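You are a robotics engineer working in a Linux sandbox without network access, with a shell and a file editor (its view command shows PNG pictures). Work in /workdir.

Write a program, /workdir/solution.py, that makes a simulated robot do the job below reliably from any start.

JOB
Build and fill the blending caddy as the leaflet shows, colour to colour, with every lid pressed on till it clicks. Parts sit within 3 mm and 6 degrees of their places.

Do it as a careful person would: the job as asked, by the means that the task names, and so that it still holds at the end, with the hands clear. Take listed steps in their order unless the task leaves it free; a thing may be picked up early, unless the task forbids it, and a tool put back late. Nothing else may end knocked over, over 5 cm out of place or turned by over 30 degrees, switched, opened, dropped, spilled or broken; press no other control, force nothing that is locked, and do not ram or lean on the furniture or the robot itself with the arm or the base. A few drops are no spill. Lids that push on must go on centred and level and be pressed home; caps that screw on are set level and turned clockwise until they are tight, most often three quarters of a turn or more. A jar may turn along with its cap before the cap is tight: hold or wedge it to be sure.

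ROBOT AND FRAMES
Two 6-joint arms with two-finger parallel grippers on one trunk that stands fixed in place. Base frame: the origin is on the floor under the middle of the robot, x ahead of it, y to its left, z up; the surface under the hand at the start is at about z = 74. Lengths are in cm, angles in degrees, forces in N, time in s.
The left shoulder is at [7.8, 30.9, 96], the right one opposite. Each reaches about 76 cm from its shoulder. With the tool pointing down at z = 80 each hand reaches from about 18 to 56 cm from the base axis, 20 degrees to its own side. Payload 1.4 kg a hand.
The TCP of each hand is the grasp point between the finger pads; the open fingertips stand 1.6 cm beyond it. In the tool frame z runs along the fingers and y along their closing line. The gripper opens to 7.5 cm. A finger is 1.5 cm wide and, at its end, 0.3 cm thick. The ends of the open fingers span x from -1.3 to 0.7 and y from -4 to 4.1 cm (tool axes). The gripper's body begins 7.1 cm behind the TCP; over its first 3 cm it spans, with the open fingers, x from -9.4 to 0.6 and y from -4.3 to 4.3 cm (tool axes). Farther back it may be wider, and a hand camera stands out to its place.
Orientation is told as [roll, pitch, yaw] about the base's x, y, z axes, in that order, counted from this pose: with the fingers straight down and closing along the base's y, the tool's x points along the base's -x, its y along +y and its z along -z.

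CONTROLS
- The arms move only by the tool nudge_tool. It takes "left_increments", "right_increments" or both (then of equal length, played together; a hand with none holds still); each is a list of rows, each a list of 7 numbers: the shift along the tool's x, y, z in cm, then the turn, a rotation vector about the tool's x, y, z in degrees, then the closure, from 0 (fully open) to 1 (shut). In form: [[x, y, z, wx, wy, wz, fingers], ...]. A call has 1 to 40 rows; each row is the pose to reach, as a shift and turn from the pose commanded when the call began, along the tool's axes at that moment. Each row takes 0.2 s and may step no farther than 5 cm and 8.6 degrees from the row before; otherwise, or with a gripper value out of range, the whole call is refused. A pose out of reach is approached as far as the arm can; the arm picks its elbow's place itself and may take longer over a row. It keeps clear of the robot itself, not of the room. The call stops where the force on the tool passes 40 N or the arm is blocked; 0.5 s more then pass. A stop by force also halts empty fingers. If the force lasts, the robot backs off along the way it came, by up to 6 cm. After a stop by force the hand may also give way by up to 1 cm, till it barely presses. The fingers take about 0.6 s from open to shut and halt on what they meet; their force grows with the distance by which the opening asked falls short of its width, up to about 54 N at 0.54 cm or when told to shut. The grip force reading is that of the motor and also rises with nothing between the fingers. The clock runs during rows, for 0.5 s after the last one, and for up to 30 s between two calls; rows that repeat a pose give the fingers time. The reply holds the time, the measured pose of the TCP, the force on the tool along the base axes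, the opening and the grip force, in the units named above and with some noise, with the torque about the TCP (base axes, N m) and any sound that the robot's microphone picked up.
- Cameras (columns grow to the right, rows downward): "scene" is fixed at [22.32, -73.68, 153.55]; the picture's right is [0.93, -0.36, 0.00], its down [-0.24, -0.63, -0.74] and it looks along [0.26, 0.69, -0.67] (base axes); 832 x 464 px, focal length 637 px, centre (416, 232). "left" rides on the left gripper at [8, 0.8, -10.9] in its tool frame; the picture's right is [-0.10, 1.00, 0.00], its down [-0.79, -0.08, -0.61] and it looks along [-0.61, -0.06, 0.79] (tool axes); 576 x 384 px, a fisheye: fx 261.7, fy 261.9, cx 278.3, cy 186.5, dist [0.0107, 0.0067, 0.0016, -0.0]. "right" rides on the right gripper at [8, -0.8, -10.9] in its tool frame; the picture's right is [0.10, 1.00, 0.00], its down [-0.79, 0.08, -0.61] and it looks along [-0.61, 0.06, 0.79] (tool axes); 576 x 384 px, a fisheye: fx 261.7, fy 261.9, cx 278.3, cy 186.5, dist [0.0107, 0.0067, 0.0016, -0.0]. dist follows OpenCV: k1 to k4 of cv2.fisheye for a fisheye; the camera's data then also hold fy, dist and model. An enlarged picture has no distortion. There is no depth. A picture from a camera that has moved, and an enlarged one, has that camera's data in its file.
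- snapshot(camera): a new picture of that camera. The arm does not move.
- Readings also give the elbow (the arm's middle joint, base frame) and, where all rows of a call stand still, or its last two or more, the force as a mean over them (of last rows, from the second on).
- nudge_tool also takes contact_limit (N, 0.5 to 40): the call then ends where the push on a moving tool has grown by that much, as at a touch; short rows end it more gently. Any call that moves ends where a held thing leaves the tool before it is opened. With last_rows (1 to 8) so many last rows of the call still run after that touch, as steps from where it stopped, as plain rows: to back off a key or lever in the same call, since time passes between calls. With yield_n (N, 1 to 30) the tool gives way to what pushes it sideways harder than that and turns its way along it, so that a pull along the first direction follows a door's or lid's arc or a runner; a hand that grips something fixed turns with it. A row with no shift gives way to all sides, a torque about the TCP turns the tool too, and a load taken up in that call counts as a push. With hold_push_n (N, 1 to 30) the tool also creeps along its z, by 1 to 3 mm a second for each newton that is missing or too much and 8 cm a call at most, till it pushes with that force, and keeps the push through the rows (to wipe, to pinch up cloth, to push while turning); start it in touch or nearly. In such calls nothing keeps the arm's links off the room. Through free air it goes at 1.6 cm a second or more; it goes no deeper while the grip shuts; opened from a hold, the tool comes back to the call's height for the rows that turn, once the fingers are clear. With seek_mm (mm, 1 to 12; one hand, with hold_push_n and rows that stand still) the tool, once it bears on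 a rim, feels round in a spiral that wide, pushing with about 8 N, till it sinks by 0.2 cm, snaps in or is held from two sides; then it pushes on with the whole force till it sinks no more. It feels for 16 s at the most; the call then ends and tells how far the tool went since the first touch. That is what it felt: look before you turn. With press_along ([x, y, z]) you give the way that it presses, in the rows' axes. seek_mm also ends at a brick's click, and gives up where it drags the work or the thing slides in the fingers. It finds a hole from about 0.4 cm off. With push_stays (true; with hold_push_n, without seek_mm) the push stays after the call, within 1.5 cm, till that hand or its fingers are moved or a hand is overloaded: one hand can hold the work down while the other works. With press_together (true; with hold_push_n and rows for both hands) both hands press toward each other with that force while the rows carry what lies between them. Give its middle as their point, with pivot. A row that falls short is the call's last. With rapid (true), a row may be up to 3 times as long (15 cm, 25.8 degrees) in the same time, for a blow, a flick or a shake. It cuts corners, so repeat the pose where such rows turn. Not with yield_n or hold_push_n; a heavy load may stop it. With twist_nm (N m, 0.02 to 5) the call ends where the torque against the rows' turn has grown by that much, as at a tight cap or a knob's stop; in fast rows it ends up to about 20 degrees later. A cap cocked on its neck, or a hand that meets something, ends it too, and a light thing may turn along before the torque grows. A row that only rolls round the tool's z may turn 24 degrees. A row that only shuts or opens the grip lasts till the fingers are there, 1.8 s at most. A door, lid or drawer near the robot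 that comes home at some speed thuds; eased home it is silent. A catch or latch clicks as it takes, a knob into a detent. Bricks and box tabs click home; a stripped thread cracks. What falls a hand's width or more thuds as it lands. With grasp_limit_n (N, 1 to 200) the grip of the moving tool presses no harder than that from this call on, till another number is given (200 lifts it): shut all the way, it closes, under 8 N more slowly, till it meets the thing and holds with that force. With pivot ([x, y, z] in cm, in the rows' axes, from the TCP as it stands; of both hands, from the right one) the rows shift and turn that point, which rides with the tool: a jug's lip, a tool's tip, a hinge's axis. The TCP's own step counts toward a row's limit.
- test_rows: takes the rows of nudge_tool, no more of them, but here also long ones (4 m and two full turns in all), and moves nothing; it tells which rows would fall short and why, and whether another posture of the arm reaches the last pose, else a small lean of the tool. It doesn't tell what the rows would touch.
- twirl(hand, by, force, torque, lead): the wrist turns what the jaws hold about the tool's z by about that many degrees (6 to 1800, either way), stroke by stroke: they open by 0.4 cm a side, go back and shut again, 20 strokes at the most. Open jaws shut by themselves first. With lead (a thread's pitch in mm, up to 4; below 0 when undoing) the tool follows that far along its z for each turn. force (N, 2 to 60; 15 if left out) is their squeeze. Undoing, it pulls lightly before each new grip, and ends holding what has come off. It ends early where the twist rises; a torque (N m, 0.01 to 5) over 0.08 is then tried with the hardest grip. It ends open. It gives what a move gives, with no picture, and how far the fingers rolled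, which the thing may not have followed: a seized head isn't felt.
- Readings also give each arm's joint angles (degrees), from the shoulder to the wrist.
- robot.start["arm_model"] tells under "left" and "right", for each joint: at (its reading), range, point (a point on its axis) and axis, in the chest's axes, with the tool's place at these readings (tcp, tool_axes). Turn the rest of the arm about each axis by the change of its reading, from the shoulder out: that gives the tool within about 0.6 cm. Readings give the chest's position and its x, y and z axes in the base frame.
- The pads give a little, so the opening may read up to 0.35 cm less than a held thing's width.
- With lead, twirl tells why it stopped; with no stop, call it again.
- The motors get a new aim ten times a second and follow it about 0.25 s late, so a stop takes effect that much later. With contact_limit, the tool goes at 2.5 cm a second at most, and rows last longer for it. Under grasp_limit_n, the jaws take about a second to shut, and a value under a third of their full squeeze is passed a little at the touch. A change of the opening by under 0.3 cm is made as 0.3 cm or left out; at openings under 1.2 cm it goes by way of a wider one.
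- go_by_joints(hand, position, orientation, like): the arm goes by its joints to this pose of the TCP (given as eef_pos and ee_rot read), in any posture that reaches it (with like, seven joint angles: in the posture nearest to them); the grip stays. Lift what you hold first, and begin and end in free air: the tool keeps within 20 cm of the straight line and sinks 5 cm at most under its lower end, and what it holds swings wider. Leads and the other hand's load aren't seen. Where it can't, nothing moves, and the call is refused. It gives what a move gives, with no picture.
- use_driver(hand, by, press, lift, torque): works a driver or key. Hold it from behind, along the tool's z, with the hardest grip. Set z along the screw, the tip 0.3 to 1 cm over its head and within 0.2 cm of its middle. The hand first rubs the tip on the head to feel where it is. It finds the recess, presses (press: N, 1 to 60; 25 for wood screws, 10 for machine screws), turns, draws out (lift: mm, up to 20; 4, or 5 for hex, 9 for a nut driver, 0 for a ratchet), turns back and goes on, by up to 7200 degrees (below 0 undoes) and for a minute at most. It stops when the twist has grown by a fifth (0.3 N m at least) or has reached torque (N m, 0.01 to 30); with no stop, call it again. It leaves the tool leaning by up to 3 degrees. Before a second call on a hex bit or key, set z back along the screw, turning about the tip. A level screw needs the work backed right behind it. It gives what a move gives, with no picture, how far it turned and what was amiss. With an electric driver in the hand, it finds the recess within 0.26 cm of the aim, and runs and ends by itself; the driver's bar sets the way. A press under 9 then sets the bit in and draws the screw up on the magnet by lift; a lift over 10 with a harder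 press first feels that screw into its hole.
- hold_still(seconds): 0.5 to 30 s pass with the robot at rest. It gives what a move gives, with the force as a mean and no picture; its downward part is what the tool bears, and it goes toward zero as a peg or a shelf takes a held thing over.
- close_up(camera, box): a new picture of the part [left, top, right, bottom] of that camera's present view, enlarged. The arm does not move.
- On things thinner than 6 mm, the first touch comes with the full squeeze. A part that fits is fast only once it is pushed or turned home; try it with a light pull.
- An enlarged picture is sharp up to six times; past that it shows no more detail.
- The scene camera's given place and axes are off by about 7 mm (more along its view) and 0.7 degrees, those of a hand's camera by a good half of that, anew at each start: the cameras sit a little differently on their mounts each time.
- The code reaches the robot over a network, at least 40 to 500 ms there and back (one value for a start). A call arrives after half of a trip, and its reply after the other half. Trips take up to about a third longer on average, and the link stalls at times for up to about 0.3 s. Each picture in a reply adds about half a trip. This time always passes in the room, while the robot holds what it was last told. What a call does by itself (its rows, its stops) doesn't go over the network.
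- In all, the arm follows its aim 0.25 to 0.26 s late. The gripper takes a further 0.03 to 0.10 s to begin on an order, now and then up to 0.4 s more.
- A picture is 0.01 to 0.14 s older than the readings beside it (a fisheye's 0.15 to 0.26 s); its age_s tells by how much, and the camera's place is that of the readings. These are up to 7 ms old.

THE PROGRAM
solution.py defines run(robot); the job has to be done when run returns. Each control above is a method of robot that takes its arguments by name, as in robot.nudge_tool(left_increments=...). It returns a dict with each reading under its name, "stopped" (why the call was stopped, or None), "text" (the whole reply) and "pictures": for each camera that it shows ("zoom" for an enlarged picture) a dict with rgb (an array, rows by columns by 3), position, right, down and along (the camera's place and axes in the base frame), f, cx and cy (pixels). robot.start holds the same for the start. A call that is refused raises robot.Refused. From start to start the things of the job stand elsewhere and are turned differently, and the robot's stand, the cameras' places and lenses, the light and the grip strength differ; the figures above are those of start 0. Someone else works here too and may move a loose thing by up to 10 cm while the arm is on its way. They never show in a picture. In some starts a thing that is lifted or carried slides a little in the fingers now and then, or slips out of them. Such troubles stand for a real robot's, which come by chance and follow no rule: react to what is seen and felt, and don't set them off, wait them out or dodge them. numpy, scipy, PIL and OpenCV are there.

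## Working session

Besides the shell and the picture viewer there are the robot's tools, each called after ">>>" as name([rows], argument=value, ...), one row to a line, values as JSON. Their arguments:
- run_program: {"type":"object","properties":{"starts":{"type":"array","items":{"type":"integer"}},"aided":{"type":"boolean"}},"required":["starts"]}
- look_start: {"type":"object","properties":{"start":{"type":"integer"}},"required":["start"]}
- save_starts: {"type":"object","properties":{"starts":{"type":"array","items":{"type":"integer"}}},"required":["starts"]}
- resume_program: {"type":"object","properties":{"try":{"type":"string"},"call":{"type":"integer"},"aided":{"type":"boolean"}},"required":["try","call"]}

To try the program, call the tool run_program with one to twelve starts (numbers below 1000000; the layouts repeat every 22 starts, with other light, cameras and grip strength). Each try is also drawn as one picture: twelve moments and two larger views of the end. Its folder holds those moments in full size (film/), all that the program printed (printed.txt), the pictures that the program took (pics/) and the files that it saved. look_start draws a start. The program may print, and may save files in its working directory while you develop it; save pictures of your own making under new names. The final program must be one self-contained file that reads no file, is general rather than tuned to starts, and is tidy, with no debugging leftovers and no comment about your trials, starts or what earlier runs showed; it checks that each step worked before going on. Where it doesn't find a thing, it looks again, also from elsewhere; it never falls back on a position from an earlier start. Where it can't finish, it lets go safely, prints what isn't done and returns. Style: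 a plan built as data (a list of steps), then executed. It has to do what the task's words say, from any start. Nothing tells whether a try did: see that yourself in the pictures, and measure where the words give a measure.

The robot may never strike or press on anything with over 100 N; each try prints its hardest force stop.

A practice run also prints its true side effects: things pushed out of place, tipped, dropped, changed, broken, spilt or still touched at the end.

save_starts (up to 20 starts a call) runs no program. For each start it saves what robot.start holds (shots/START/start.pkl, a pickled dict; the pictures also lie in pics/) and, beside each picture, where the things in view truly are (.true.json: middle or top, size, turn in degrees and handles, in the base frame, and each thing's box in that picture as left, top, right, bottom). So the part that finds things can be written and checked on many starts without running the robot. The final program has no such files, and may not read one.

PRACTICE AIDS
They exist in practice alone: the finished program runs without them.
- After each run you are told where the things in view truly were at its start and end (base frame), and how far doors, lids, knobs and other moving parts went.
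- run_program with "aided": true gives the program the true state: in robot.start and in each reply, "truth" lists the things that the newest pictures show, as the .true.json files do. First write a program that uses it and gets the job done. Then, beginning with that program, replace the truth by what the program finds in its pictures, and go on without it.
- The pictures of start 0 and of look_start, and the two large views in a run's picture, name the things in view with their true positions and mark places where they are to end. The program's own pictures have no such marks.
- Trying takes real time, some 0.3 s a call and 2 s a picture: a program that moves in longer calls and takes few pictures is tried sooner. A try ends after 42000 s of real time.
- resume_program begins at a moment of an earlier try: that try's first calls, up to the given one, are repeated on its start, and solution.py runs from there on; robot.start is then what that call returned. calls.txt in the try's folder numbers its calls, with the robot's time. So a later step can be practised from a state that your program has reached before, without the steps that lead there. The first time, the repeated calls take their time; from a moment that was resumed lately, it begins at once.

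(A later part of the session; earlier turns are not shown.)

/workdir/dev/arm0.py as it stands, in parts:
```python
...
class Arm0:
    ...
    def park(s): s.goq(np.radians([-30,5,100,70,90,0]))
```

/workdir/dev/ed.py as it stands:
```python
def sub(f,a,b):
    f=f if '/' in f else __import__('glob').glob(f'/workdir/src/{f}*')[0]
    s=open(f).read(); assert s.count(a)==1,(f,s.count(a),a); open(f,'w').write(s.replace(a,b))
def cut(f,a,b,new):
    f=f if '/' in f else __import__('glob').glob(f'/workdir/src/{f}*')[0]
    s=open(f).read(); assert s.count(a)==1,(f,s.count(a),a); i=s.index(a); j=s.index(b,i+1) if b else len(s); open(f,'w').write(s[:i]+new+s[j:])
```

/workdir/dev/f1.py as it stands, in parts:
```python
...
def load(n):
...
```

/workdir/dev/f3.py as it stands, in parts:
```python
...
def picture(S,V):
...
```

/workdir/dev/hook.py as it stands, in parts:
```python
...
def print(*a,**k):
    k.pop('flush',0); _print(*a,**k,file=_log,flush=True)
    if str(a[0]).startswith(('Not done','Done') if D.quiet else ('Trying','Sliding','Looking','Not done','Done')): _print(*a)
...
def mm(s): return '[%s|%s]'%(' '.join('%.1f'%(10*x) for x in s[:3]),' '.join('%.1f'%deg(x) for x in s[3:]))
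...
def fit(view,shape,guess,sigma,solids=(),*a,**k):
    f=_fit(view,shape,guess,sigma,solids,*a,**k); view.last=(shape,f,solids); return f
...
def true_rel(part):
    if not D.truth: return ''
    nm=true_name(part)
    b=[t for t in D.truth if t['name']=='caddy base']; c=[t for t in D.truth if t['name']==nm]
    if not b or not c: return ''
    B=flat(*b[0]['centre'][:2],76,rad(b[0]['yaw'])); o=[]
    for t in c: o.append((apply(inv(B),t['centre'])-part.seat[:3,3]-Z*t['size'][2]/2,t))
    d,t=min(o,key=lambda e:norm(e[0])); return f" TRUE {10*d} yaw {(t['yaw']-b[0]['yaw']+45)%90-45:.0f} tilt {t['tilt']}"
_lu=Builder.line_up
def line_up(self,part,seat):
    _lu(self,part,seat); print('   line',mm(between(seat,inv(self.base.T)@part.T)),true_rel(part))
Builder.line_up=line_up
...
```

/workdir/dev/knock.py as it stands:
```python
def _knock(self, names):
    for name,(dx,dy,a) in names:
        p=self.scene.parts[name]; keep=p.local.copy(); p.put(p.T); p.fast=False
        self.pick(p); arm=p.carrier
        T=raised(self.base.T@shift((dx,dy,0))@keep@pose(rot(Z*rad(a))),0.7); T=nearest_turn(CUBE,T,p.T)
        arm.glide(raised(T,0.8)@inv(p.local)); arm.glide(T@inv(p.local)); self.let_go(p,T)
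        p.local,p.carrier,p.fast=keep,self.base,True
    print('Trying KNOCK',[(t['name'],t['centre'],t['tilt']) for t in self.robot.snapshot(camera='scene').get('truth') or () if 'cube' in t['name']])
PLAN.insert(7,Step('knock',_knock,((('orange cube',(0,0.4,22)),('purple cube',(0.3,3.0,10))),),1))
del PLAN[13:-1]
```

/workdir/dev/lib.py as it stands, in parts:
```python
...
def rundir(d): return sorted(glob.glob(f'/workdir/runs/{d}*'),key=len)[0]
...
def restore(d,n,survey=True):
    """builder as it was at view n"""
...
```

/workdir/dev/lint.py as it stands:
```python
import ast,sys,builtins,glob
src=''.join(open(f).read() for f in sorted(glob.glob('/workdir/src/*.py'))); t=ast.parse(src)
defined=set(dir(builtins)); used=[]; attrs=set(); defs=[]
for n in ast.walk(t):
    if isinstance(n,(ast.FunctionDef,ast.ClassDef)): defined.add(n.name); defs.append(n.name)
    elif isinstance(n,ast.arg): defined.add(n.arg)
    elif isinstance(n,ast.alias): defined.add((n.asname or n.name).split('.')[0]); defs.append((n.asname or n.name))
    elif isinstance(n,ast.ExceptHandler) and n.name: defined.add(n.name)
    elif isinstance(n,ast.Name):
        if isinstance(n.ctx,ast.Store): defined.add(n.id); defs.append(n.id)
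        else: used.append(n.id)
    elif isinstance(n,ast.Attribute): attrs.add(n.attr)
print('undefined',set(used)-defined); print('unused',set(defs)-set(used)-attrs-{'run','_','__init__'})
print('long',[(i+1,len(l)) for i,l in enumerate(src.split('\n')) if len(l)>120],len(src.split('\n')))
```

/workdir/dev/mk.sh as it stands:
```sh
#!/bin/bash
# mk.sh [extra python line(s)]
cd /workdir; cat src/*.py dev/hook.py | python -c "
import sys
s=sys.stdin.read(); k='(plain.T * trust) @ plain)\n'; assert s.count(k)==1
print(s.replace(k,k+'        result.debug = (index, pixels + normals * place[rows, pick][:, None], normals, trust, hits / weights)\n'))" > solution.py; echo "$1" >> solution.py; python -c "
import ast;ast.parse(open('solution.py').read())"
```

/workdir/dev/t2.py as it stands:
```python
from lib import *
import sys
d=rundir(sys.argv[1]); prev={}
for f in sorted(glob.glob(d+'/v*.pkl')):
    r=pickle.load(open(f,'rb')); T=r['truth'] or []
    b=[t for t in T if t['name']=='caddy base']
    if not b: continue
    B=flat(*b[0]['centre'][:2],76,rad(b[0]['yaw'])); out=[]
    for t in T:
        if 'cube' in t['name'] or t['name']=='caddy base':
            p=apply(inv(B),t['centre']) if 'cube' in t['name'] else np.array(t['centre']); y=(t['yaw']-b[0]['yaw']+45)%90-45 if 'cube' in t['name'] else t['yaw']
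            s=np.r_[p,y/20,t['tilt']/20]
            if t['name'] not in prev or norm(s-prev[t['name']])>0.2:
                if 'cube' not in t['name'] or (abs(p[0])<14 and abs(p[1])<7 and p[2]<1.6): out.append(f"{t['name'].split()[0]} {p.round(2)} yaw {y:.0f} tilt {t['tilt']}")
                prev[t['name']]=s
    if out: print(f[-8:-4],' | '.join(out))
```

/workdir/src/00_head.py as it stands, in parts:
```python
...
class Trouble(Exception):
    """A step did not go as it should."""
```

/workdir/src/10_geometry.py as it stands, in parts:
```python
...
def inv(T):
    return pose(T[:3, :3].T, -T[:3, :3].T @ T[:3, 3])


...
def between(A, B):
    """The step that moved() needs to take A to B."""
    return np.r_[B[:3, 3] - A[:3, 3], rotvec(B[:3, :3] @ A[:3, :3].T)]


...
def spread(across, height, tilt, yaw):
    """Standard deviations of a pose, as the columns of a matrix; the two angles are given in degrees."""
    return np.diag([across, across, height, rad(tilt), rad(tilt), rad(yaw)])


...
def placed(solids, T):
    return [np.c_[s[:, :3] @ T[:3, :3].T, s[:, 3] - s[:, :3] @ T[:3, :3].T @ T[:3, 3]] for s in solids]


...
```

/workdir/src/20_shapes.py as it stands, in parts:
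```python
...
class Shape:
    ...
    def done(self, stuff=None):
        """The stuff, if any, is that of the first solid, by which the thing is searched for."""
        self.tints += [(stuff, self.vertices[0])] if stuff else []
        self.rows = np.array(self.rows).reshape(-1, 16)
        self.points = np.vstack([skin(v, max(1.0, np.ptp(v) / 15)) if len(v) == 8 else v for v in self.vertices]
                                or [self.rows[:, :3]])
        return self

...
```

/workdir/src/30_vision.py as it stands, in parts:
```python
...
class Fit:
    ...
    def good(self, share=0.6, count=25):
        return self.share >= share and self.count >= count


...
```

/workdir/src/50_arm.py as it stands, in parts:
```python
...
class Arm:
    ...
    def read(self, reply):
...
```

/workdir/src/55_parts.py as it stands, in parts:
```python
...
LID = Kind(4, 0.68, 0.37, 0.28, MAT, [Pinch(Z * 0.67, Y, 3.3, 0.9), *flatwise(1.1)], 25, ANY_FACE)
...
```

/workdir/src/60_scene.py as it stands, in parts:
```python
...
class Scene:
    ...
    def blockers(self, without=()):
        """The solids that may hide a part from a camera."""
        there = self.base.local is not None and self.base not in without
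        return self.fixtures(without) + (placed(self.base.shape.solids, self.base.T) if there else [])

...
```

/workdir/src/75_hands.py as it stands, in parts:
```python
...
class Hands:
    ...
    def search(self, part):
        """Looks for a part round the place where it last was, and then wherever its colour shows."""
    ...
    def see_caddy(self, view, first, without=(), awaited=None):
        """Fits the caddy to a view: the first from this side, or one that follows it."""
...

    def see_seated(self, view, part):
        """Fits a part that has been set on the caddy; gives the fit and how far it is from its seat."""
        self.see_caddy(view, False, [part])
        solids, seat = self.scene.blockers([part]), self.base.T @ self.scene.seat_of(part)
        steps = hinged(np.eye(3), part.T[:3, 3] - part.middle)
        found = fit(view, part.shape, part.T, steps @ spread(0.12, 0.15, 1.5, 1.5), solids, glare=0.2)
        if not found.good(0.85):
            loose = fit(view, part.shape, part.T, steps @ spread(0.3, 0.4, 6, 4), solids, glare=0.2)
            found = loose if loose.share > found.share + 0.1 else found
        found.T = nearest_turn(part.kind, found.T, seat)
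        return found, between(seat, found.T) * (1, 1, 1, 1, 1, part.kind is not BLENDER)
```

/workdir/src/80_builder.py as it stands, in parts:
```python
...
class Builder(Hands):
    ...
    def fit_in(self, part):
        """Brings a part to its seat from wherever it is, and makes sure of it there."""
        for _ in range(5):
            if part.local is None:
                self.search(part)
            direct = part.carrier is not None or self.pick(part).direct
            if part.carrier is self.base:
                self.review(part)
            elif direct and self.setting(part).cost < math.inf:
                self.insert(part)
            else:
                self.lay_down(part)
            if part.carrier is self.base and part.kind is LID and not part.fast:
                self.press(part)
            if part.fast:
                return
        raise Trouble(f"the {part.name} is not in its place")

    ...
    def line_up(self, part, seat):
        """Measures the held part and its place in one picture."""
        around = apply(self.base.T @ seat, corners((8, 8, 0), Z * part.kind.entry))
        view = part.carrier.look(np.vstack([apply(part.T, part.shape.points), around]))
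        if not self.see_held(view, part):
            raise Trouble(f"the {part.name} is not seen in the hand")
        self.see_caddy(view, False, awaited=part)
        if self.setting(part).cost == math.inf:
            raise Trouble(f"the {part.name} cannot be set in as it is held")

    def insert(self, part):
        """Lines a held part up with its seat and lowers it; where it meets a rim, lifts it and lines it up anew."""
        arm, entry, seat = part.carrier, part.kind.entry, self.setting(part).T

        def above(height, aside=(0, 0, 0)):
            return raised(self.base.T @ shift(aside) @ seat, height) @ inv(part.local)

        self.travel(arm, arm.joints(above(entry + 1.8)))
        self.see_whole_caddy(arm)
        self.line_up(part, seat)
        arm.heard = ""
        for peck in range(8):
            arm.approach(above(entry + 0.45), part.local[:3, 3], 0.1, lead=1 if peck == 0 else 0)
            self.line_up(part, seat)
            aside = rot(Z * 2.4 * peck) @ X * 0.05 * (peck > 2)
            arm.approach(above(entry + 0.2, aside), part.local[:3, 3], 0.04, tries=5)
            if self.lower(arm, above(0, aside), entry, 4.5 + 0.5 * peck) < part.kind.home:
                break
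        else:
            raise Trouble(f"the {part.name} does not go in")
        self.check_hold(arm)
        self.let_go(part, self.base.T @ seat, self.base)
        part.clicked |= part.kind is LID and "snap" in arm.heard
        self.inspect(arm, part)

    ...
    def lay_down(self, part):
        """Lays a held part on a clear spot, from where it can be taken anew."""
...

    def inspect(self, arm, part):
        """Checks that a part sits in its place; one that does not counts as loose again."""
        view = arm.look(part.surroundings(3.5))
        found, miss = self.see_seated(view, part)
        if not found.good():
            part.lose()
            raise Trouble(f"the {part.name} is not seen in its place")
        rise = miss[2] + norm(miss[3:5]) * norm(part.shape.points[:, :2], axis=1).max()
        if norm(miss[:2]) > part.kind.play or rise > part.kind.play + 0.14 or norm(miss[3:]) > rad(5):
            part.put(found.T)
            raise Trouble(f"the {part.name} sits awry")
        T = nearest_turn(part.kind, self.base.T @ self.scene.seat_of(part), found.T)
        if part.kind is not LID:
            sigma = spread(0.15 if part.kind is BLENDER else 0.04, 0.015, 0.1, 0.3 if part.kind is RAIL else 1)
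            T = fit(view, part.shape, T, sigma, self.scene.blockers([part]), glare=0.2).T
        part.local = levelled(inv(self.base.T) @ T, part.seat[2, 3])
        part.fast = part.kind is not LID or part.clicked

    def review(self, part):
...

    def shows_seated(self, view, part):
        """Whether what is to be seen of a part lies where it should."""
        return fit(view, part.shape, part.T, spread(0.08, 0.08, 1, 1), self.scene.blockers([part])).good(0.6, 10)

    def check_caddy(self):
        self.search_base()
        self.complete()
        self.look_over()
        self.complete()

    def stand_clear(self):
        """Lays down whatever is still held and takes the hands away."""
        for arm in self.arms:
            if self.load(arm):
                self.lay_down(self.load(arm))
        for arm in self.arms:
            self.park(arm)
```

>>> run_program(starts=[82,3], aided=true)

```text
start 82: the program ran to its end; ended at 1415 s after 788 calls; force stops 0; side effects: none; picture: runs/044_start82/film.png
truly, at the start (base frame, cm): caddy base middle [50.9, 5.5, 75.0], turned 38.0 degrees; pink ink cube middle [59.3, 32.4, 75.9], turned -48.0 degrees; pink mini blender middle [56.9, -31.5, 80.0], turned -106.0 degrees; orange ink cube middle [36.2, 40.1, 75.7], turned 133.0 degrees; orange mini blender middle [60.6, -18.2, 80.0], turned -106.0 degrees; yellow ink cube middle [57.5, 38.8, 75.9], turned -82.0 degrees; yellow mini blender middle [55.7, -35.9, 80.0], turned -106.0 degrees; teal ink cube middle [50.1, 32.2, 75.9], turned -4.0 degrees; teal mini blender middle [59.4, -22.6, 80.0], turned -106.0 degrees; purple ink cube middle [42.2, 36.6, 75.9], turned -174.0 degrees; purple mini blender middle [58.1, -27.1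, 80.0], turned -106.0 degrees; wooden upright middle [51.1, -18.9, 79.3], turned -106.0 degrees; wooden upright middle [47.9, -30.4, 79.3], turned -106.0 degrees; tool rail middle [41.5, -22.4, 76.2], turned -106.0 degrees; pink lid middle [58.7, 26.8, 75.4], turned -89.0 degrees; orange lid middle [50.7, 26.1, 75.4], turned -81.0 degrees
truly, at the end (base frame, cm): caddy base middle [38.5, 0.0, 75.0], turned 55.0 degrees; pink ink cube middle [36.0, -8.6, 76.4], turned -125.0 degrees; pink mini blender middle [56.9, -31.5, 80.0], turned -106.0 degrees; orange ink cube middle [38.4, -5.1, 76.4], turned 145.0 degrees; orange mini blender middle [60.6, -18.2, 80.0], turned -106.0 degrees; yellow ink cube middle [40.9, -1.7, 76.4], turned 145.0 degrees; yellow mini blender middle [55.7, -35.9, 80.0], turned -106.0 degrees; teal ink cube middle [43.3, 1.7, 76.4], turned -35.0 degrees; teal mini blender middle [59.4, -22.6, 80.0], turned -106.0 degrees; purple ink cube middle [45.8, 5.2, 76.4], turned -35.0 degrees; purple mini blender middle [58.1, -27.1, 80.0], turned -106.0 degrees; wooden upright middle [51.1, -18.9, 79.3], turned -106.0 degrees; wooden upright middle [47.9, -30.4, 79.3], turned -106.0 degrees; tool rail middle [41.5, -22.4, 76.2], turned -106.0 degrees; pink lid middle [36.0, -8.6, 77.4], turned -126.0 degrees; orange lid middle [38.4, -5.1, 77.4], turned -125.0 degrees
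Sliding the base: the base is not where it was.
Trying KNOCK [('pink ink cube', [35.9, -8.5, 76.4], 0), ('orange ink cube', [38.3, -5.1, 77.0], 0), ('yellow ink cube', [40.9, -1.6, 76.4], 0), ('teal ink cube', [43.2, 1.8, 76.4], 0), ('purple ink cube', [43.5, 6.9, 77.0], 0)]
Trying to press the orange lid on: the orange lid sits awry.
Trying to press the orange lid on: the orange lid has shifted in the hand.
Trying to press the orange lid on: the purple cube is not seen in its place.
Done: the caddy is built and filled.

start 3: the program ran to its end; ended at 1814 s after 1027 calls; force stops 0; side effects: none; picture: runs/044_start3/film.png
truly, at the start (base frame, cm): caddy base middle [50.3, 6.2, 75.0], turned 158.0 degrees; pink ink cube middle [43.2, 32.1, 75.9], turned -63.0 degrees; pink mini blender middle [55.0, -29.9, 80.0], turned -103.0 degrees; orange ink cube middle [41.0, 40.7, 75.9], turned -110.0 degrees; orange mini blender middle [58.1, -16.5, 80.0], turned -103.0 degrees; yellow ink cube middle [51.4, 47.1, 75.9], turned -3.0 degrees; yellow mini blender middle [53.9, -34.4, 80.0], turned -103.0 degrees; teal ink cube middle [50.6, 29.3, 75.9], turned 155.0 degrees; teal mini blender middle [57.0, -21.0, 80.0], turned -103.0 degrees; purple ink cube middle [54.8, 39.1, 75.9], turned -21.0 degrees; purple mini blender middle [56.0, -25.5, 80.0], turned -103.0 degrees; wooden upright middle [48.6, -17.6, 79.3], turned -103.0 degrees; wooden upright middle [45.9, -29.3, 79.3], turned -103.0 degrees; tool rail middle [39.1, -21.6, 76.2], turned -103.0 degrees; pink lid middle [35.8, 31.7, 75.4], turned 151.0 degrees; orange lid middle [50.3, 23.5, 75.4], turned 79.0 degrees
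truly, at the end (base frame, cm): caddy base middle [40.6, 7.4, 75.0], turned 142.0 degrees; pink ink cube middle [49.0, 4.4, 76.4], turned -128.0 degrees; pink mini blender middle [55.0, -29.9, 80.0], turned -103.0 degrees; orange ink cube middle [45.7, 7.0, 76.4], turned -128.0 degrees; orange mini blender middle [58.1, -16.5, 80.0], turned -103.0 degrees; yellow ink cube middle [42.4, 9.7, 76.4], turned -38.0 degrees; yellow mini blender middle [53.9, -34.4, 80.0], turned -103.0 degrees; teal ink cube middle [39.2, 12.3, 76.4], turned 142.0 degrees; teal mini blender middle [57.0, -21.0, 80.0], turned -103.0 degrees; purple ink cube middle [35.9, 14.9, 76.4], turned 51.0 degrees; purple mini blender middle [56.0, -25.5, 80.0], turned -103.0 degrees; wooden upright middle [48.6, -17.6, 79.3], turned -103.0 degrees; wooden upright middle [45.9, -29.3, 79.3], turned -103.0 degrees; tool rail middle [39.1, -21.6, 76.2], turned -103.0 degrees; pink lid middle [49.0, 4.4, 77.4], turned 52.0 degrees; orange lid middle [45.7, 7.0, 77.4], turned -129.0 degrees
Trying KNOCK [('pink ink cube', [49.0, 4.5, 76.4], 0), ('orange ink cube', [45.4, 6.4, 77.0], 0), ('yellow ink cube', [42.4, 9.7, 76.4], 0), ('teal ink cube', [39.1, 12.3, 76.4], 0), ('purple ink cube', [33.9, 12.6, 77.0], 0)]
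Trying to press the orange lid on: the orange lid is not seen in its place.
Trying to press the orange lid on: the orange lid is not seen in its place.
Trying to press the orange lid on: the orange lid cannot be set in as it is held.
Trying to press the orange lid on: the base is not where it was.
Trying to press the orange lid on: the orange cube sits awry.
Trying to press the orange lid on: the purple cube is not seen in its place.
Done: the caddy is built and filled.
```

```bash
cd /workdir; sed -n 1,8p runs/044_start82/log.txt | cut -c1-170; grep -n -A14 "^insert orange lid" runs/044_start82/log.txt | head -34 | cut -c1-170; cd dev; cat > t5.py <<'E'
from lib import *
import re
for d in ('042_start82','042_start45','042_start69','044_start82','044_start3','036_start82'):
    L=open(rundir(d)+'/log.txt').read().split('\n'); out=[]
    for i,l in enumerate(L):
        m=re.match(r'insert (\w+) lid',l)
        if m and 'caddy' in L[i+1] and 'held' in L[i+2]:
            o=m.group(1)[:2]
            for j in (1,2):
                n=int(re.search(r'v(\d+)',L[i+j]).group(1)); B,v=restore(d,n,False)
                cube=B.scene.parts[m.group(1)+' cube']; lid=B.scene.parts[m.group(1)+' lid']
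                try: B.see_caddy(v,True,[cube])
                except Trouble: o+=' X'; continue
                f=fit(v,cube.shape,cube.T,spread(.08,.08,1,1),B.scene.blockers([cube])+placed(lid.shape.solids,lid.T))
                o+=' %.2f/%d'%(f.share,f.count)
            t=[t for t in v.rec['truth'] if t['name']==m.group(1)+' ink cube']
            out.append(o+('*' if t and (t[0]['centre'][2]>76.5) else ''))
    print(d,' | '.join(out))
E
python t5.py
```

```text
drag  t=46 real=55 cpu=28
    v13 caddy 0.13/55 [0.0 0.0 0.0|0.0 0.0 0.0]
Sliding the base: the base is not where it was.
drag  t=93 real=78 cpu=32
    v15 caddy 0.96/413 [-1.0 -3.6 0.4|-0.2 0.2 -0.5]
   lower -0.30 of 0.00 [-0.2 -0.2 -3.0|-0.0 -0.0 -0.2] F [ 2.8 -0.2  9.2]
    v16 caddy 0.96/409 [1.0 0.4 2.3|-0.2 0.2 -0.6]
drag  t=134 real=114 cpu=33
142:insert orange lid t=740 real=662 cpu=85
143-    v70 caddy 0.72/261 [1.9 -3.7 -0.0|-0.4 0.2 0.1]
144-    v71 held 1.00/162 [0.0 -0.2 -0.2|-0.1 -0.1 -0.1]
145-    v71 caddy 0.60/136 [0.2 -0.2 0.1|0.1 0.1 -0.1]
146-   line [0.7 6.4 27.2|-0.2 -0.2 0.6]  TRUE [ 0.63  6.14 27.5 ] yaw 1 tilt 0
147-    v72 held 1.00/162 [-0.2 0.1 -0.2|-0.1 0.3 0.1]
148-    v72 caddy 0.60/115 [0.2 -0.0 -0.8|-0.1 0.2 0.1]
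149-   line [0.0 0.7 12.9|0.1 -0.4 -0.3]  TRUE [-0.35  0.57 12.5 ] yaw 0 tilt 1
150-   lower 0.59 of 0.68 [1.2 -1.6 5.9|-0.5 -0.4 -0.1] F [ 1.8 -1.8 25.2]
151-    v73 held 0.91/146 [0.1 -0.0 -1.8|-1.1 5.3 0.6]
152-    v73 caddy 0.60/114 [1.3 1.1 1.0|-0.1 -0.1 0.1]
153-   line [-1.1 1.5 12.2|5.7 -1.2 -0.4]  TRUE [-1.74  0.81 12.5 ] yaw 0 tilt 8
154-   lower 0.82 of 0.68 [1.0 -1.5 8.2|-0.1 -0.3 -0.0] F [-4.3  2.7 24.9]
155-    v74 held 1.00/161 [0.4 0.3 -0.6|-1.5 2.6 0.4]
156-    v74 caddy 0.63/116 [0.0 0.3 -0.5|0.0 0.1 0.0]
--
166:insert orange lid t=852 real=788 cpu=93
167-    v78 caddy 0.71/219 [-3.9 1.9 0.7|0.4 0.3 0.1]
168-    v79 held 1.00/165 [0.3 0.3 -0.7|0.8 -0.1 0.0]
169-    v79 caddy 0.61/138 [0.1 -0.1 -0.4|-0.1 0.3 -0.1]
170-   line [2.7 -3.4 25.6|-1.1 -0.7 0.3]  TRUE [ 2.52 -3.53 25.5 ] yaw 0 tilt 1
171-    v80 held 1.00/165 [-0.6 -0.3 -0.0|0.3 -1.1 0.2]
172-    v80 caddy 0.95/131 [0.7 1.8 0.0|0.4 0.0 0.0]
173-   line [-4.0 -0.6 12.9|-0.6 -0.3 -0.5]  TRUE [-4.2  -0.91 12.5 ] yaw 0 tilt 0
174-   lower 0.42 of 0.68 [-0.9 0.8 4.2|0.1 0.3 -0.1] F [-3.3 -1.5 25.2]
175-    v81 held 0.99/168 [-2.1 -0.5 -2.1|1.5 -14.0 -1.0]
176-Trying to press the orange lid on: the orange lid has shifted in the hand.
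177-lay_down orange lid t=887 real=840 cpu=94
178-    v82 held 0.96/152 [0.7 1.3 -0.6|0.1 -0.0 -0.1]
179-   lower 0.26 of 0.00 [-1.1 0.6 2.6|-0.1 0.5 0.0] F [-0.8 -0.4  4.1]
180-look_over  t=911 real=863 cpu=95
--
209:insert orange lid t=1038 real=964 cpu=116
210-    v96 caddy 0.89/418 [-3.1 4.2 -1.0|0.3 0.2 0.1]
042_start82 pi 0.80/119 0.99/149 | or 0.86/83 1.00/100 | ye 0.93/156 1.00/166 | te 0.94/123 1.00/132 | pu 0.90/90 0.91/85
042_start45 pi 0.73/70 1.00/96 | or 0.62/84 1.00/135 | ye 0.79/76 0.97/95 | te 0.58/94 0.84/138 | pu 0.61/68 0.82/86
042_start69 pi 0.96/47 0.87/43 | or 0.83/102 1.00/124 | ye 0.80/86 1.00/108 | te 0.79/129 0.99/162 | pu 0.88/110 1.00/124
044_start82 pi 0.67/101 X | or 0.54/50 0.39/36* | or 0.08/5 0.15/9* | or 0.59/53 0.66/55* | ye 0.94/153 1.00/162 | te 0.80/107 0.88/121 | pu 0.57/70 1.00/122
044_start3 pi 0.85/33 0.82/31 | or 0.20/23 0.21/25* | or 0.22/26 0.26/30* | or 0.38/6 0.10/1* | or 0.22/28 0.18/23* | or 0.81/120 1.00/148 | ye 0.84/86 1.00/103 | te 0.81/134 0.98/161 | pu 0.81/107 0.99/132
036_start82 pi 0.50/62 0.33/34* | pi 0.58/65 0.29/21* | pi 0.25/23 0.40/36* | or 0.94/110 1.00/116 | or 0.96/106 1.00/109 | or 0.96/77 0.94/75 | ye 0.38/51 0.40/51* | ye 0.42/47 0.27/20* | ye 0.36/36 X* | ye 0.36/40 0.36/35* | ye 0.34/37 X* | ye 0.38/33 0.32/26* | ye 0.22/14 0.26/16* | ye 0.16/13 0.09/8* | ye 0.37/47 0.36/46* | ye 0.33/40 0.34/42* | ye 0.44/15 0.46/16* | te 0.58/65 0.84/86* | te 0.38/39 0.75/71* | pu 0.57/77 0.99/134
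```

```bash
cd /workdir/dev; python t2.py 044_start82 | head -5; cat > e4.py <<'E'
from ed import *
sub('80','''        """Brings a part to its seat from wherever it is, and makes sure of it there."""
''','''        """Brings a part to its seat from wherever it is, and makes sure of it there."""
        self.free_hands(keep=part)
''')
cut('80','    def stand_clear(self):',None,'''    def stand_clear(self):
        """Lays down whatever is still held and takes the hands away."""
        self.free_hands()
        for arm in self.arms:
            self.park(arm)


''')
sub('80','''    def inspect(self, arm, part):''','''    def free_hands(self, keep=None):
        for part in map(self.load, self.arms):
            if part not in (None, keep):
                self.lay_down(part)

    def inspect(self, arm, part):''')
sub('80','''        """Measures the held part and its place in one picture."""''','''        """Measures the held part and its place in one picture; gives the view."""''')
sub('80','''            raise Trouble(f"the {part.name} cannot be set in as it is held")
''','''            raise Trouble(f"the {part.name} cannot be set in as it is held")
        return view
''')
sub('80','''        self.line_up(part, seat)
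        arm.heard = ""
''','''        view = self.line_up(part, seat)
        if part.kind is LID and not part.clicked and not self.shows_seated(view, self.scene.parts[part.support]):
            self.scene.parts[part.support].fast = False
            raise Trouble(f"the {part.support} does not show in its pocket")
        arm.heard = ""
''')
cut('80','    def shows_seated(self, view, part):','    def check_caddy(self):','')
sub('75','''    def see_seated(self, view, part):''','''    def shows_seated(self, view, part):
        """Whether what is to be seen of a part on the caddy lies where it should."""
        held = [solid for load in map(self.load, self.arms) if load for solid in placed(load.shape.solids, load.T)]
        found = fit(view, part.shape, part.T, spread(0.08, 0.08, 1, 1), self.scene.blockers([part]) + held)
        return found.good(0.6, 10)

    def see_seated(self, view, part):''')
sub('/workdir/dev/hook.py',"    _lu(self,part,seat); print('   line',mm(between(seat,inv(self.base.T)@part.T)),true_rel(part))","    v=_lu(self,part,seat); print('   line',mm(between(seat,inv(self.base.T)@part.T)),true_rel(part)); return v")
E
python e4.py; python lint.py; tail -22 ../src/80_builder.py
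```

```text
v001 caddy [50.9  5.5 75. ] yaw 38 tilt 0
v013 caddy [43.8  8.1 75. ] yaw 37 tilt 0
v016 caddy [37.2  1.1 75. ] yaw 58 tilt 0
v018 caddy [38.5  0.  75. ] yaw 55 tilt 0
v023 pink [-8.37 -2.69  1.4 ] yaw 0 tilt 1
undefined set()
unused set()
long [] 2129
        covered = [part.support for part in parts if part.clicked]
        doubtful = [part for part in parts if part.fast and part.name not in covered]
        for x in (-PITCH, PITCH) if doubtful else ():
            for view in self.overlook(apply(self.base.T, X * x), 14, 1):
                self.see_caddy(view, True)
                doubtful = [part for part in doubtful if not self.shows_seated(view, part)]
        for part in doubtful:
            part.fast = False

    def check_caddy(self):
        self.search_base()
        self.complete()
        self.look_over()
        self.complete()

    def stand_clear(self):
        """Lays down whatever is still held and takes the hands away."""
        self.free_hands()
        for arm in self.arms:
            self.park(arm)
```

```bash
cd /workdir/dev; cat > e5.py <<'E'
from ed import *
cut('80','        view = self.line_up(part, seat)\n','        arm.heard = ""\n','''        view, support = self.line_up(part, seat), self.scene.parts.get(part.support)
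        if part.kind is LID and not part.clicked and self.setbacks % 2 == 0 and not self.shows_seated(view, support):
            support.fast = False
            raise Trouble(f"the {support.name} does not show in its pocket")
''')
E
python e5.py; python lint.py; cd ..; dev/mk.sh "$(cat dev/knock.py)"
```

```text
undefined set()
unused set()
long [] 2129
```

>>> run_program(starts=[82,3], aided=true)

```text
start 82: the program ran to its end; ended at 1290 s after 686 calls; force stops 0; side effects: none; picture: runs/045_start82/film.png
truly, at the start (base frame, cm): caddy base middle [50.9, 5.5, 75.0], turned 38.0 degrees; pink ink cube middle [59.3, 32.4, 75.9], turned -48.0 degrees; pink mini blender middle [56.9, -31.5, 80.0], turned -106.0 degrees; orange ink cube middle [36.2, 40.1, 75.7], turned 133.0 degrees; orange mini blender middle [60.6, -18.2, 80.0], turned -106.0 degrees; yellow ink cube middle [57.5, 38.8, 75.9], turned -82.0 degrees; yellow mini blender middle [55.7, -35.9, 80.0], turned -106.0 degrees; teal ink cube middle [50.1, 32.2, 75.9], turned -4.0 degrees; teal mini blender middle [59.4, -22.6, 80.0], turned -106.0 degrees; purple ink cube middle [42.2, 36.6, 75.9], turned -174.0 degrees; purple mini blender middle [58.1, -27.1, 80.0], turned -106.0 degrees; wooden upright middle [51.1, -18.9, 79.3], turned -106.0 degrees; wooden upright middle [47.9, -30.4, 79.3], turned -106.0 degrees; tool rail middle [41.5, -22.4, 76.2], turned -106.0 degrees; pink lid middle [58.7, 26.8, 75.4], turned -89.0 degrees; orange lid middle [50.7, 26.1, 75.4], turned -81.0 degrees
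truly, at the end (base frame, cm): caddy base middle [38.0, 1.3, 75.0], turned 56.0 degrees; pink ink cube middle [35.7, -7.4, 76.4], turned -124.0 degrees; pink mini blender middle [56.9, -31.5, 80.0], turned -106.0 degrees; orange ink cube middle [38.0, -3.9, 76.4], turned 146.0 degrees; orange mini blender middle [60.6, -18.2, 80.0], turned -106.0 degrees; yellow ink cube middle [40.4, -0.4, 76.4], turned -124.0 degrees; yellow mini blender middle [55.7, -35.9, 80.0], turned -106.0 degrees; teal ink cube middle [42.7, 3.1, 76.4], turned -33.0 degrees; teal mini blender middle [59.4, -22.6, 80.0], turned -106.0 degrees; purple ink cube middle [45.0, 6.7, 76.4], turned -123.0 degrees; purple mini blender middle [58.1, -27.1, 80.0], turned -106.0 degrees; wooden upright middle [51.1, -18.9, 79.3], turned -106.0 degrees; wooden upright middle [47.9, -30.4, 79.3], turned -106.0 degrees; tool rail middle [41.5, -22.4, 76.2], turned -106.0 degrees; pink lid middle [35.7, -7.4, 77.4], turned -124.0 degrees; orange lid middle [38.0, -3.9, 77.4], turned 56.0 degrees
Trying KNOCK [('pink ink cube', [35.6, -7.3, 76.4], 0), ('orange ink cube', [38.0, -3.6, 77.0], 0), ('yellow ink cube', [40.3, -0.3, 76.4], 0), ('teal ink cube', [42.7, 3.2, 76.4], 0), ('purple ink cube', [43.1, 8.7, 77.0], 0)]
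Trying to press the orange lid on: the orange cube does not show in its pocket.
Trying to press the orange lid on: the orange cube is not seen in its place.
Trying to press the purple lid on: the base is not where it was.
Trying to press the purple lid on: the base is not where it was.
Trying to press the purple lid on: the purple cube is not seen in its place.
Done: the caddy is built and filled.

start 3: the program ran to its end; ended at 1916 s after 718 calls; force stops 0; side effects: none; picture: runs/045_start3/film.png
truly, at the start (base frame, cm): caddy base middle [50.3, 6.2, 75.0], turned 158.0 degrees; pink ink cube middle [43.2, 32.1, 75.9], turned -63.0 degrees; pink mini blender middle [55.0, -29.9, 80.0], turned -103.0 degrees; orange ink cube middle [41.0, 40.7, 75.9], turned -110.0 degrees; orange mini blender middle [58.1, -16.5, 80.0], turned -103.0 degrees; yellow ink cube middle [51.4, 47.1, 75.9], turned -3.0 degrees; yellow mini blender middle [53.9, -34.4, 80.0], turned -103.0 degrees; teal ink cube middle [50.6, 29.3, 75.9], turned 155.0 degrees; teal mini blender middle [57.0, -21.0, 80.0], turned -103.0 degrees; purple ink cube middle [54.8, 39.1, 75.9], turned -21.0 degrees; purple mini blender middle [56.0, -25.5, 80.0], turned -103.0 degrees; wooden upright middle [48.6, -17.6, 79.3], turned -103.0 degrees; wooden upright middle [45.9, -29.3, 79.3], turned -103.0 degrees; tool rail middle [39.1, -21.6, 76.2], turned -103.0 degrees; pink lid middle [35.8, 31.7, 75.4], turned 151.0 degrees; orange lid middle [50.3, 23.5, 75.4], turned 79.0 degrees
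truly, at the end (base frame, cm): caddy base middle [40.1, 6.3, 75.0], turned 147.0 degrees; pink ink cube middle [48.8, 4.1, 76.4], turned -123.0 degrees; pink mini blender middle [55.0, -29.9, 80.0], turned -103.0 degrees; orange ink cube middle [44.3, 5.7, 77.0], turned -126.0 degrees; orange mini blender middle [58.1, -16.5, 80.0], turned -103.0 degrees; yellow ink cube middle [41.6, 8.7, 76.4], turned -33.0 degrees; yellow mini blender middle [53.9, -34.4, 80.0], turned -103.0 degrees; teal ink cube middle [38.2, 11.0, 76.4], turned 147.0 degrees; teal mini blender middle [57.0, -21.0, 80.0], turned -103.0 degrees; purple ink cube middle [33.0, 10.9, 77.0], turned -23.0 degrees; purple mini blender middle [56.0, -25.5, 80.0], turned -103.0 degrees; wooden upright middle [48.6, -17.6, 79.3], turned -103.0 degrees; wooden upright middle [45.9, -29.3, 79.3], turned -103.0 degrees; tool rail middle [39.1, -21.6, 76.2], turned -103.0 degrees; pink lid middle [48.8, 4.1, 77.4], turned 57.0 degrees; orange lid middle [45.8, 6.0, 77.8], turned 68.0 degrees
Trying KNOCK [('pink ink cube', [48.7, 4.2, 76.4], 0), ('orange ink cube', [45.0, 6.0, 77.0], 0), ('yellow ink cube', [41.6, 8.7, 76.4], 0), ('teal ink cube', [38.2, 11.0, 76.4], 0), ('purple ink cube', [33.0, 10.9, 77.0], 0)]
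Trying to press the orange lid on: the base is not where it was.
Trying to press the orange lid on: the orange lid is not seen in its place.
Trying to press the orange lid on: the orange lid lay where it could not be gripped.
Trying to press the orange lid on: the orange lid is not where it was.
Trying to press the orange lid on: the orange lid is not where it was.
Trying to press the orange lid on: the orange lid is not to be found.
Trying to press the orange lid on: the orange lid is not where it was.
Trying to press the orange lid on: the orange lid seems to lie differently at each look.
Trying to press the orange lid on: the orange lid is not where it was.
Trying to press the orange lid on: the orange lid is not where it was.
Trying to press the orange lid on: the orange lid is not to be found.
Trying to press the orange lid on: the orange lid seems to lie differently at each look.
Not done STEP press the orange lid on
Not done: press the orange lid on; press the yellow lid on; press the teal lid on; press the purple lid on; look the caddy over
```

```bash
cd /workdir; grep -n -A26 "^insert orange lid" runs/045_start3/log.txt | head -48 | cut -c1-170; grep -n "setbacks" src/*.py
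```

```text
123:insert orange lid t=613 real=635 cpu=67
124-    v63 caddy 0.87/285 [-0.7 0.1 -0.7|0.2 0.3 0.0]
125-    v64 held 0.99/156 [-0.1 -0.0 0.4|-0.0 -0.0 -0.2]
126-    v64 caddy 0.48/181 [0.0 0.0 0.0|0.0 0.0 0.0]
127-Trying to press the orange lid on: the base is not where it was.
128:insert orange lid t=637 real=663 cpu=70
129-    v66 caddy 0.87/284 [3.2 -3.2 1.1|-0.2 -0.0 0.2]
130-    v67 held 0.99/157 [-0.0 -0.2 0.0|0.0 -0.0 -0.0]
131-    v67 caddy 0.62/200 [-0.0 0.0 -0.0|-0.0 0.1 -0.0]
132-   line [5.6 0.7 25.8|0.6 -0.3 0.5]  TRUE [ 5.6   0.59 26.5 ] yaw 0 tilt 0
133-    v68 held 0.99/157 [-0.3 0.0 -0.4|-0.1 0.2 -0.2]
134-    v68 caddy 0.66/198 [0.2 -0.1 -0.1|0.0 0.0 0.1]
135-   line [0.5 0.5 12.6|-0.2 -0.3 -0.1]  TRUE [ 0.61  0.93 12.5 ] yaw 0 tilt 0
136-   lower 0.61 of 0.68 [2.9 -0.6 6.1|-0.3 -0.6 0.1] F [-0.8  1.2 26. ]
137-    v69 held 1.00/160 [0.1 -0.3 -1.1|1.9 3.9 -0.8]
138-    v69 caddy 0.63/196 [-0.8 0.2 0.8|-0.1 -0.0 0.0]
139-   line [-1.1 -0.1 11.3|1.8 -4.0 0.3]  TRUE [-0.23  0.38 12.5 ] yaw 0 tilt 6
140-   lower 0.86 of 0.68 [1.1 -0.9 8.6|-0.1 -0.4 -0.0] F [-2.8  2.3 21. ]
141-    v70 held 0.99/158 [0.4 -0.3 -0.6|1.1 1.6 -0.3]
142-    v70 caddy 0.62/188 [-0.0 -0.2 -0.5|-0.1 -0.0 -0.1]
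143-   line [0.1 -0.2 12.4|1.0 -1.5 0.1]  TRUE [ 0.32 -0.45 12.5 ] yaw -1 tilt 2
144-   lower 0.97 of 0.68 [1.7 0.4 9.7|-0.1 0.1 0.2] F [-2.1  1.6 21.9]
145-    v71 held 1.00/159 [0.4 -0.2 -0.3|0.2 0.8 -0.1]
146-    v71 caddy 0.63/193 [-0.4 -0.2 -0.3|0.1 -0.0 -0.0]
147-   line [-0.4 0.2 12.5|0.3 -0.8 -0.1]  TRUE [-0.23  0.38 12.5 ] yaw -1 tilt 1
148-   lower 0.73 of 0.68 [2.5 0.0 7.3|-0.1 -0.7 0.1] F [-2.6  2.  27. ]
149-    v72 held 1.00/168 [0.0 -0.0 -0.5|1.1 2.3 -0.5]
150-    v72 caddy 0.63/202 [0.3 0.3 -0.1|-0.0 -0.0 0.1]
151-   line [-0.6 0.6 12.3|1.0 -2.3 0.2]  TRUE [-0.23  0.38 12.5 ] yaw -1 tilt 2
152-   lower 0.87 of 0.68 [1.4 -0.6 8.7|-0.3 -0.5 -0.0] F [-2.7  1.6 26.1]
153-    v73 held 1.00/173 [0.1 0.2 -0.5|0.1 1.8 0.0]
154-    v73 caddy 0.62/209 [-0.2 0.1 -0.2|0.1 -0.0 -0.0]
src/75_hands.py:17:        self.setbacks = 0
src/75_hands.py:20:        return Planner(self.scene, without, care, whim=2.0 * self.setbacks)
src/75_hands.py:57:            for q in LOOKOUTS + rad(CHANCE.normal(size=LOOKOUTS.shape) * (4, 1, 1, 0, 2, 8)) * min(self.setbacks, 1):
src/80_builder.py:62:            if self.setbacks % (6 if part.kind is BLENDER else 2) == 0:
src/80_builder.py:131:            if fumbled or self.setbacks % 2:
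src/80_builder.py:168:        if part.kind is LID and not part.clicked and self.setbacks % 2 == 0 and not self.shows_seated(view, support):
src/90_plan.py:26:    for setbacks in range(step.tries):
src/90_plan.py:27:        builder.setbacks = setbacks
```

```bash
cd /workdir/dev; cat > e6.py <<'E'
from ed import *
cut('80','        view, support = self.line_up(part, seat)','        arm.heard = ""\n','''        view = self.line_up(part, seat)
        if part.kind is LID and not part.clicked:
            self.check_cube(view, self.scene.parts[part.support])
''')
sub('80','''    def insert(self, part):''','''    def check_cube(self, view, cube):
        """Has a cube seen to again if it does not show in its pocket, unless that has only just been done."""
        if cube is not self.inspected and not self.shows_seated(view, cube):
            cube.fast = False
            raise Trouble(f"the {cube.name} does not show in its pocket")

    def insert(self, part):''')
sub('80','''        part.fast = part.kind is not LID or part.clicked
''','''        part.fast, self.inspected = part.kind is not LID or part.clicked, part
''')
sub('75','''        self.setbacks = 0
''','''        self.setbacks = 0
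        self.inspected = None
''')
E
python e6.py; python lint.py; cd ..; dev/mk.sh "$(cat dev/knock.py)"
```

```text
undefined set()
unused set()
long [] 2135
```

>>> run_program(starts=[3,7], aided=true)

```text
start 3: the program ran to its end; ended at 1185 s after 659 calls; force stops 0; side effects: none; picture: runs/046_start3/film.png
truly, at the start (base frame, cm): caddy base middle [50.3, 6.2, 75.0], turned 158.0 degrees; pink ink cube middle [43.2, 32.1, 75.9], turned -63.0 degrees; pink mini blender middle [55.0, -29.9, 80.0], turned -103.0 degrees; orange ink cube middle [41.0, 40.7, 75.9], turned -110.0 degrees; orange mini blender middle [58.1, -16.5, 80.0], turned -103.0 degrees; yellow ink cube middle [51.4, 47.1, 75.9], turned -3.0 degrees; yellow mini blender middle [53.9, -34.4, 80.0], turned -103.0 degrees; teal ink cube middle [50.6, 29.3, 75.9], turned 155.0 degrees; teal mini blender middle [57.0, -21.0, 80.0], turned -103.0 degrees; purple ink cube middle [54.8, 39.1, 75.9], turned -21.0 degrees; purple mini blender middle [56.0, -25.5, 80.0], turned -103.0 degrees; wooden upright middle [48.6, -17.6, 79.3], turned -103.0 degrees; wooden upright middle [45.9, -29.3, 79.3], turned -103.0 degrees; tool rail middle [39.1, -21.6, 76.2], turned -103.0 degrees; pink lid middle [35.8, 31.7, 75.4], turned 151.0 degrees; orange lid middle [50.3, 23.5, 75.4], turned 79.0 degrees
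truly, at the end (base frame, cm): caddy base middle [40.4, 7.0, 75.0], turned 141.0 degrees; pink ink cube middle [48.8, 4.0, 76.4], turned -129.0 degrees; pink mini blender middle [55.0, -29.9, 80.0], turned -103.0 degrees; orange ink cube middle [45.5, 6.7, 76.4], turned 51.0 degrees; orange mini blender middle [58.1, -16.5, 80.0], turned -103.0 degrees; yellow ink cube middle [42.3, 9.3, 76.4], turned -39.0 degrees; yellow mini blender middle [53.9, -34.4, 80.0], turned -103.0 degrees; teal ink cube middle [39.0, 11.9, 76.4], turned 141.0 degrees; teal mini blender middle [57.0, -21.0, 80.0], turned -103.0 degrees; purple ink cube middle [35.8, 14.6, 76.4], turned -39.0 degrees; purple mini blender middle [56.0, -25.5, 80.0], turned -103.0 degrees; wooden upright middle [48.6, -17.6, 79.3], turned -103.0 degrees; wooden upright middle [45.9, -29.3, 79.3], turned -103.0 degrees; tool rail middle [39.1, -21.6, 76.2], turned -103.0 degrees; pink lid middle [48.8, 4.0, 77.4], turned 51.0 degrees; orange lid middle [45.5, 6.7, 77.4], turned 51.0 degrees
Trying KNOCK [('pink ink cube', [48.7, 4.0, 76.4], 0), ('orange ink cube', [45.0, 6.3, 77.0], 0), ('yellow ink cube', [42.2, 9.2, 76.4], 0), ('teal ink cube', [38.9, 11.9, 76.4], 0), ('purple ink cube', [33.9, 12.5, 77.0], 0)]
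Trying to press the orange lid on: the base is not where it was.
Trying to press the orange lid on: the orange cube does not show in its pocket.
Trying to press the orange lid on: the orange cube is not seen in its place.
Trying to press the orange lid on: the arm does not follow its aim.
Trying to press the orange lid on: the purple cube is not seen in its place.
Done: the caddy is built and filled.

start 7: the program ran to its end; ended at 1304 s after 680 calls; force stops 0; side effects: none; picture: runs/046_start7/film.png
truly, at the start (base frame, cm): caddy base middle [47.3, 7.2, 75.0], turned -92.0 degrees; pink ink cube middle [53.3, 48.5, 75.8], turned 39.0 degrees; pink mini blender middle [52.5, -33.8, 80.0], turned -104.0 degrees; orange ink cube middle [36.6, 39.2, 75.9], turned 45.0 degrees; orange mini blender middle [56.0, -20.4, 80.0], turned -104.0 degrees; yellow ink cube middle [51.0, 38.3, 75.9], turned -86.0 degrees; yellow mini blender middle [51.4, -38.3, 80.0], turned -104.0 degrees; teal ink cube middle [30.9, 22.8, 75.8], turned 44.0 degrees; teal mini blender middle [54.8, -24.9, 80.0], turned -104.0 degrees; purple ink cube middle [28.0, 39.0, 75.0], turned -102.0 degrees; purple mini blender middle [53.7, -29.4, 80.0], turned -104.0 degrees; wooden upright middle [46.4, -21.3, 79.3], turned -104.0 degrees; wooden upright middle [43.5, -32.9, 79.3], turned -104.0 degrees; tool rail middle [36.9, -25.1, 76.2], turned -104.0 degrees; pink lid middle [54.3, 27.2, 75.4], turned -97.0 degrees; orange lid middle [43.5, 26.0, 75.4], turned -85.0 degrees
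truly, at the end (base frame, cm): caddy base middle [32.8, 2.1, 75.0], turned -78.0 degrees; pink ink cube middle [28.3, 9.7, 76.4], turned -78.0 degrees; pink mini blender middle [52.5, -33.8, 80.0], turned -104.0 degrees; orange ink cube middle [29.1, 5.7, 76.4], turned -78.0 degrees; orange mini blender middle [56.0, -20.4, 80.0], turned -104.0 degrees; yellow ink cube middle [29.9, 1.5, 76.4], turned -168.0 degrees; yellow mini blender middle [51.4, -38.3, 80.0], turned -104.0 degrees; teal ink cube middle [30.8, -2.6, 76.4], turned -78.0 degrees; teal mini blender middle [54.8, -24.9, 80.0], turned -104.0 degrees; purple ink cube middle [31.7, -6.7, 76.4], turned 102.0 degrees; purple mini blender middle [53.7, -29.4, 80.0], turned -104.0 degrees; wooden upright middle [46.4, -21.3, 79.3], turned -104.0 degrees; wooden upright middle [43.5, -32.9, 79.3], turned -104.0 degrees; tool rail middle [36.9, -25.1, 76.2], turned -104.0 degrees; pink lid middle [28.3, 9.7, 77.4], turned -167.0 degrees; orange lid middle [29.1, 5.7, 77.4], turned -168.0 degrees
Trying KNOCK [('pink ink cube', [28.2, 9.8, 76.4], 0), ('orange ink cube', [29.6, 5.7, 77.0], 0), ('yellow ink cube', [30.0, 1.5, 76.4], 0), ('teal ink cube', [30.8, -2.6, 76.4], 0), ('purple ink cube', [34.4, -6.9, 77.0], 0)]
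Trying to press the orange lid on: the orange cube does not show in its pocket.
Trying to press the orange lid on: the orange cube is not seen in its place.
Trying to press the purple lid on: the base is not where it was.
Trying to press the purple lid on: the base is not where it was.
Trying to press the purple lid on: the purple cube is not seen in its place.
Done: the caddy is built and filled.
```

```bash
cd /workdir; cp -r src bak/src_046; grep -n -B10 -A5 "does not follow" runs/046_start3/log.txt | cut -c1-190; grep -c "does not follow" runs/0{30,36,42,43,44,45,46}*/printed.txt | grep -v ":0"
```

```text
131-review orange cube t=631 real=709 cpu=69
132-    v67 caddy 0.85/349 [2.9 -0.0 -0.1|0.6 -1.3 -0.5]
133-    v68 caddy 0.84/263 [-0.3 0.4 -0.2|0.1 -0.0 0.1]
134-   v68 seated 0.14/24 [-0.2 -0.7 0.2|-0.0 0.1 -0.2]  TRUE [1.85 5.49 5.5 ] yaw 21 tilt 0
135-Trying to press the orange lid on: the orange cube is not seen in its place.
136-search orange cube t=640 real=718 cpu=71
137-    v69 recognise orange cube 0.96/203 at [46.18  3.42 76.61] tilt 6 cpu 7.6 TRUE [45.0, 6.3, 77.0] tilt 0
138-pick orange cube t=646 real=730 cpu=80
139-   grip set 6.0 cpu 5.1 left pitch -0 width 3.3 open 4.7 cost 1.7 at [46.23  3.36 75.92] tilt 6
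140-    v70 loose 0.98/206 [1.9 4.6 1.7|4.8 5.7 0.7]
141:Trying to press the orange lid on: the arm does not follow its aim.
142-   !play a pose is out of reach
143-pick orange cube t=674 real=753 cpu=85
144-   grip set 7.3 cpu 4.8 left pitch -10 width 3.3 open 3.9 cost 5.9 at [46.42  3.82 76.09] tilt 2
145-    v71 loose 0.91/226 [-1.4 -0.1 1.2|-2.3 -0.3 0.3]
146-    v72 held 0.95/221 [0.1 0.8 0.7|-0.2 -0.1 0.2]
runs/042_start69/printed.txt:1
runs/046_start3/printed.txt:1
```

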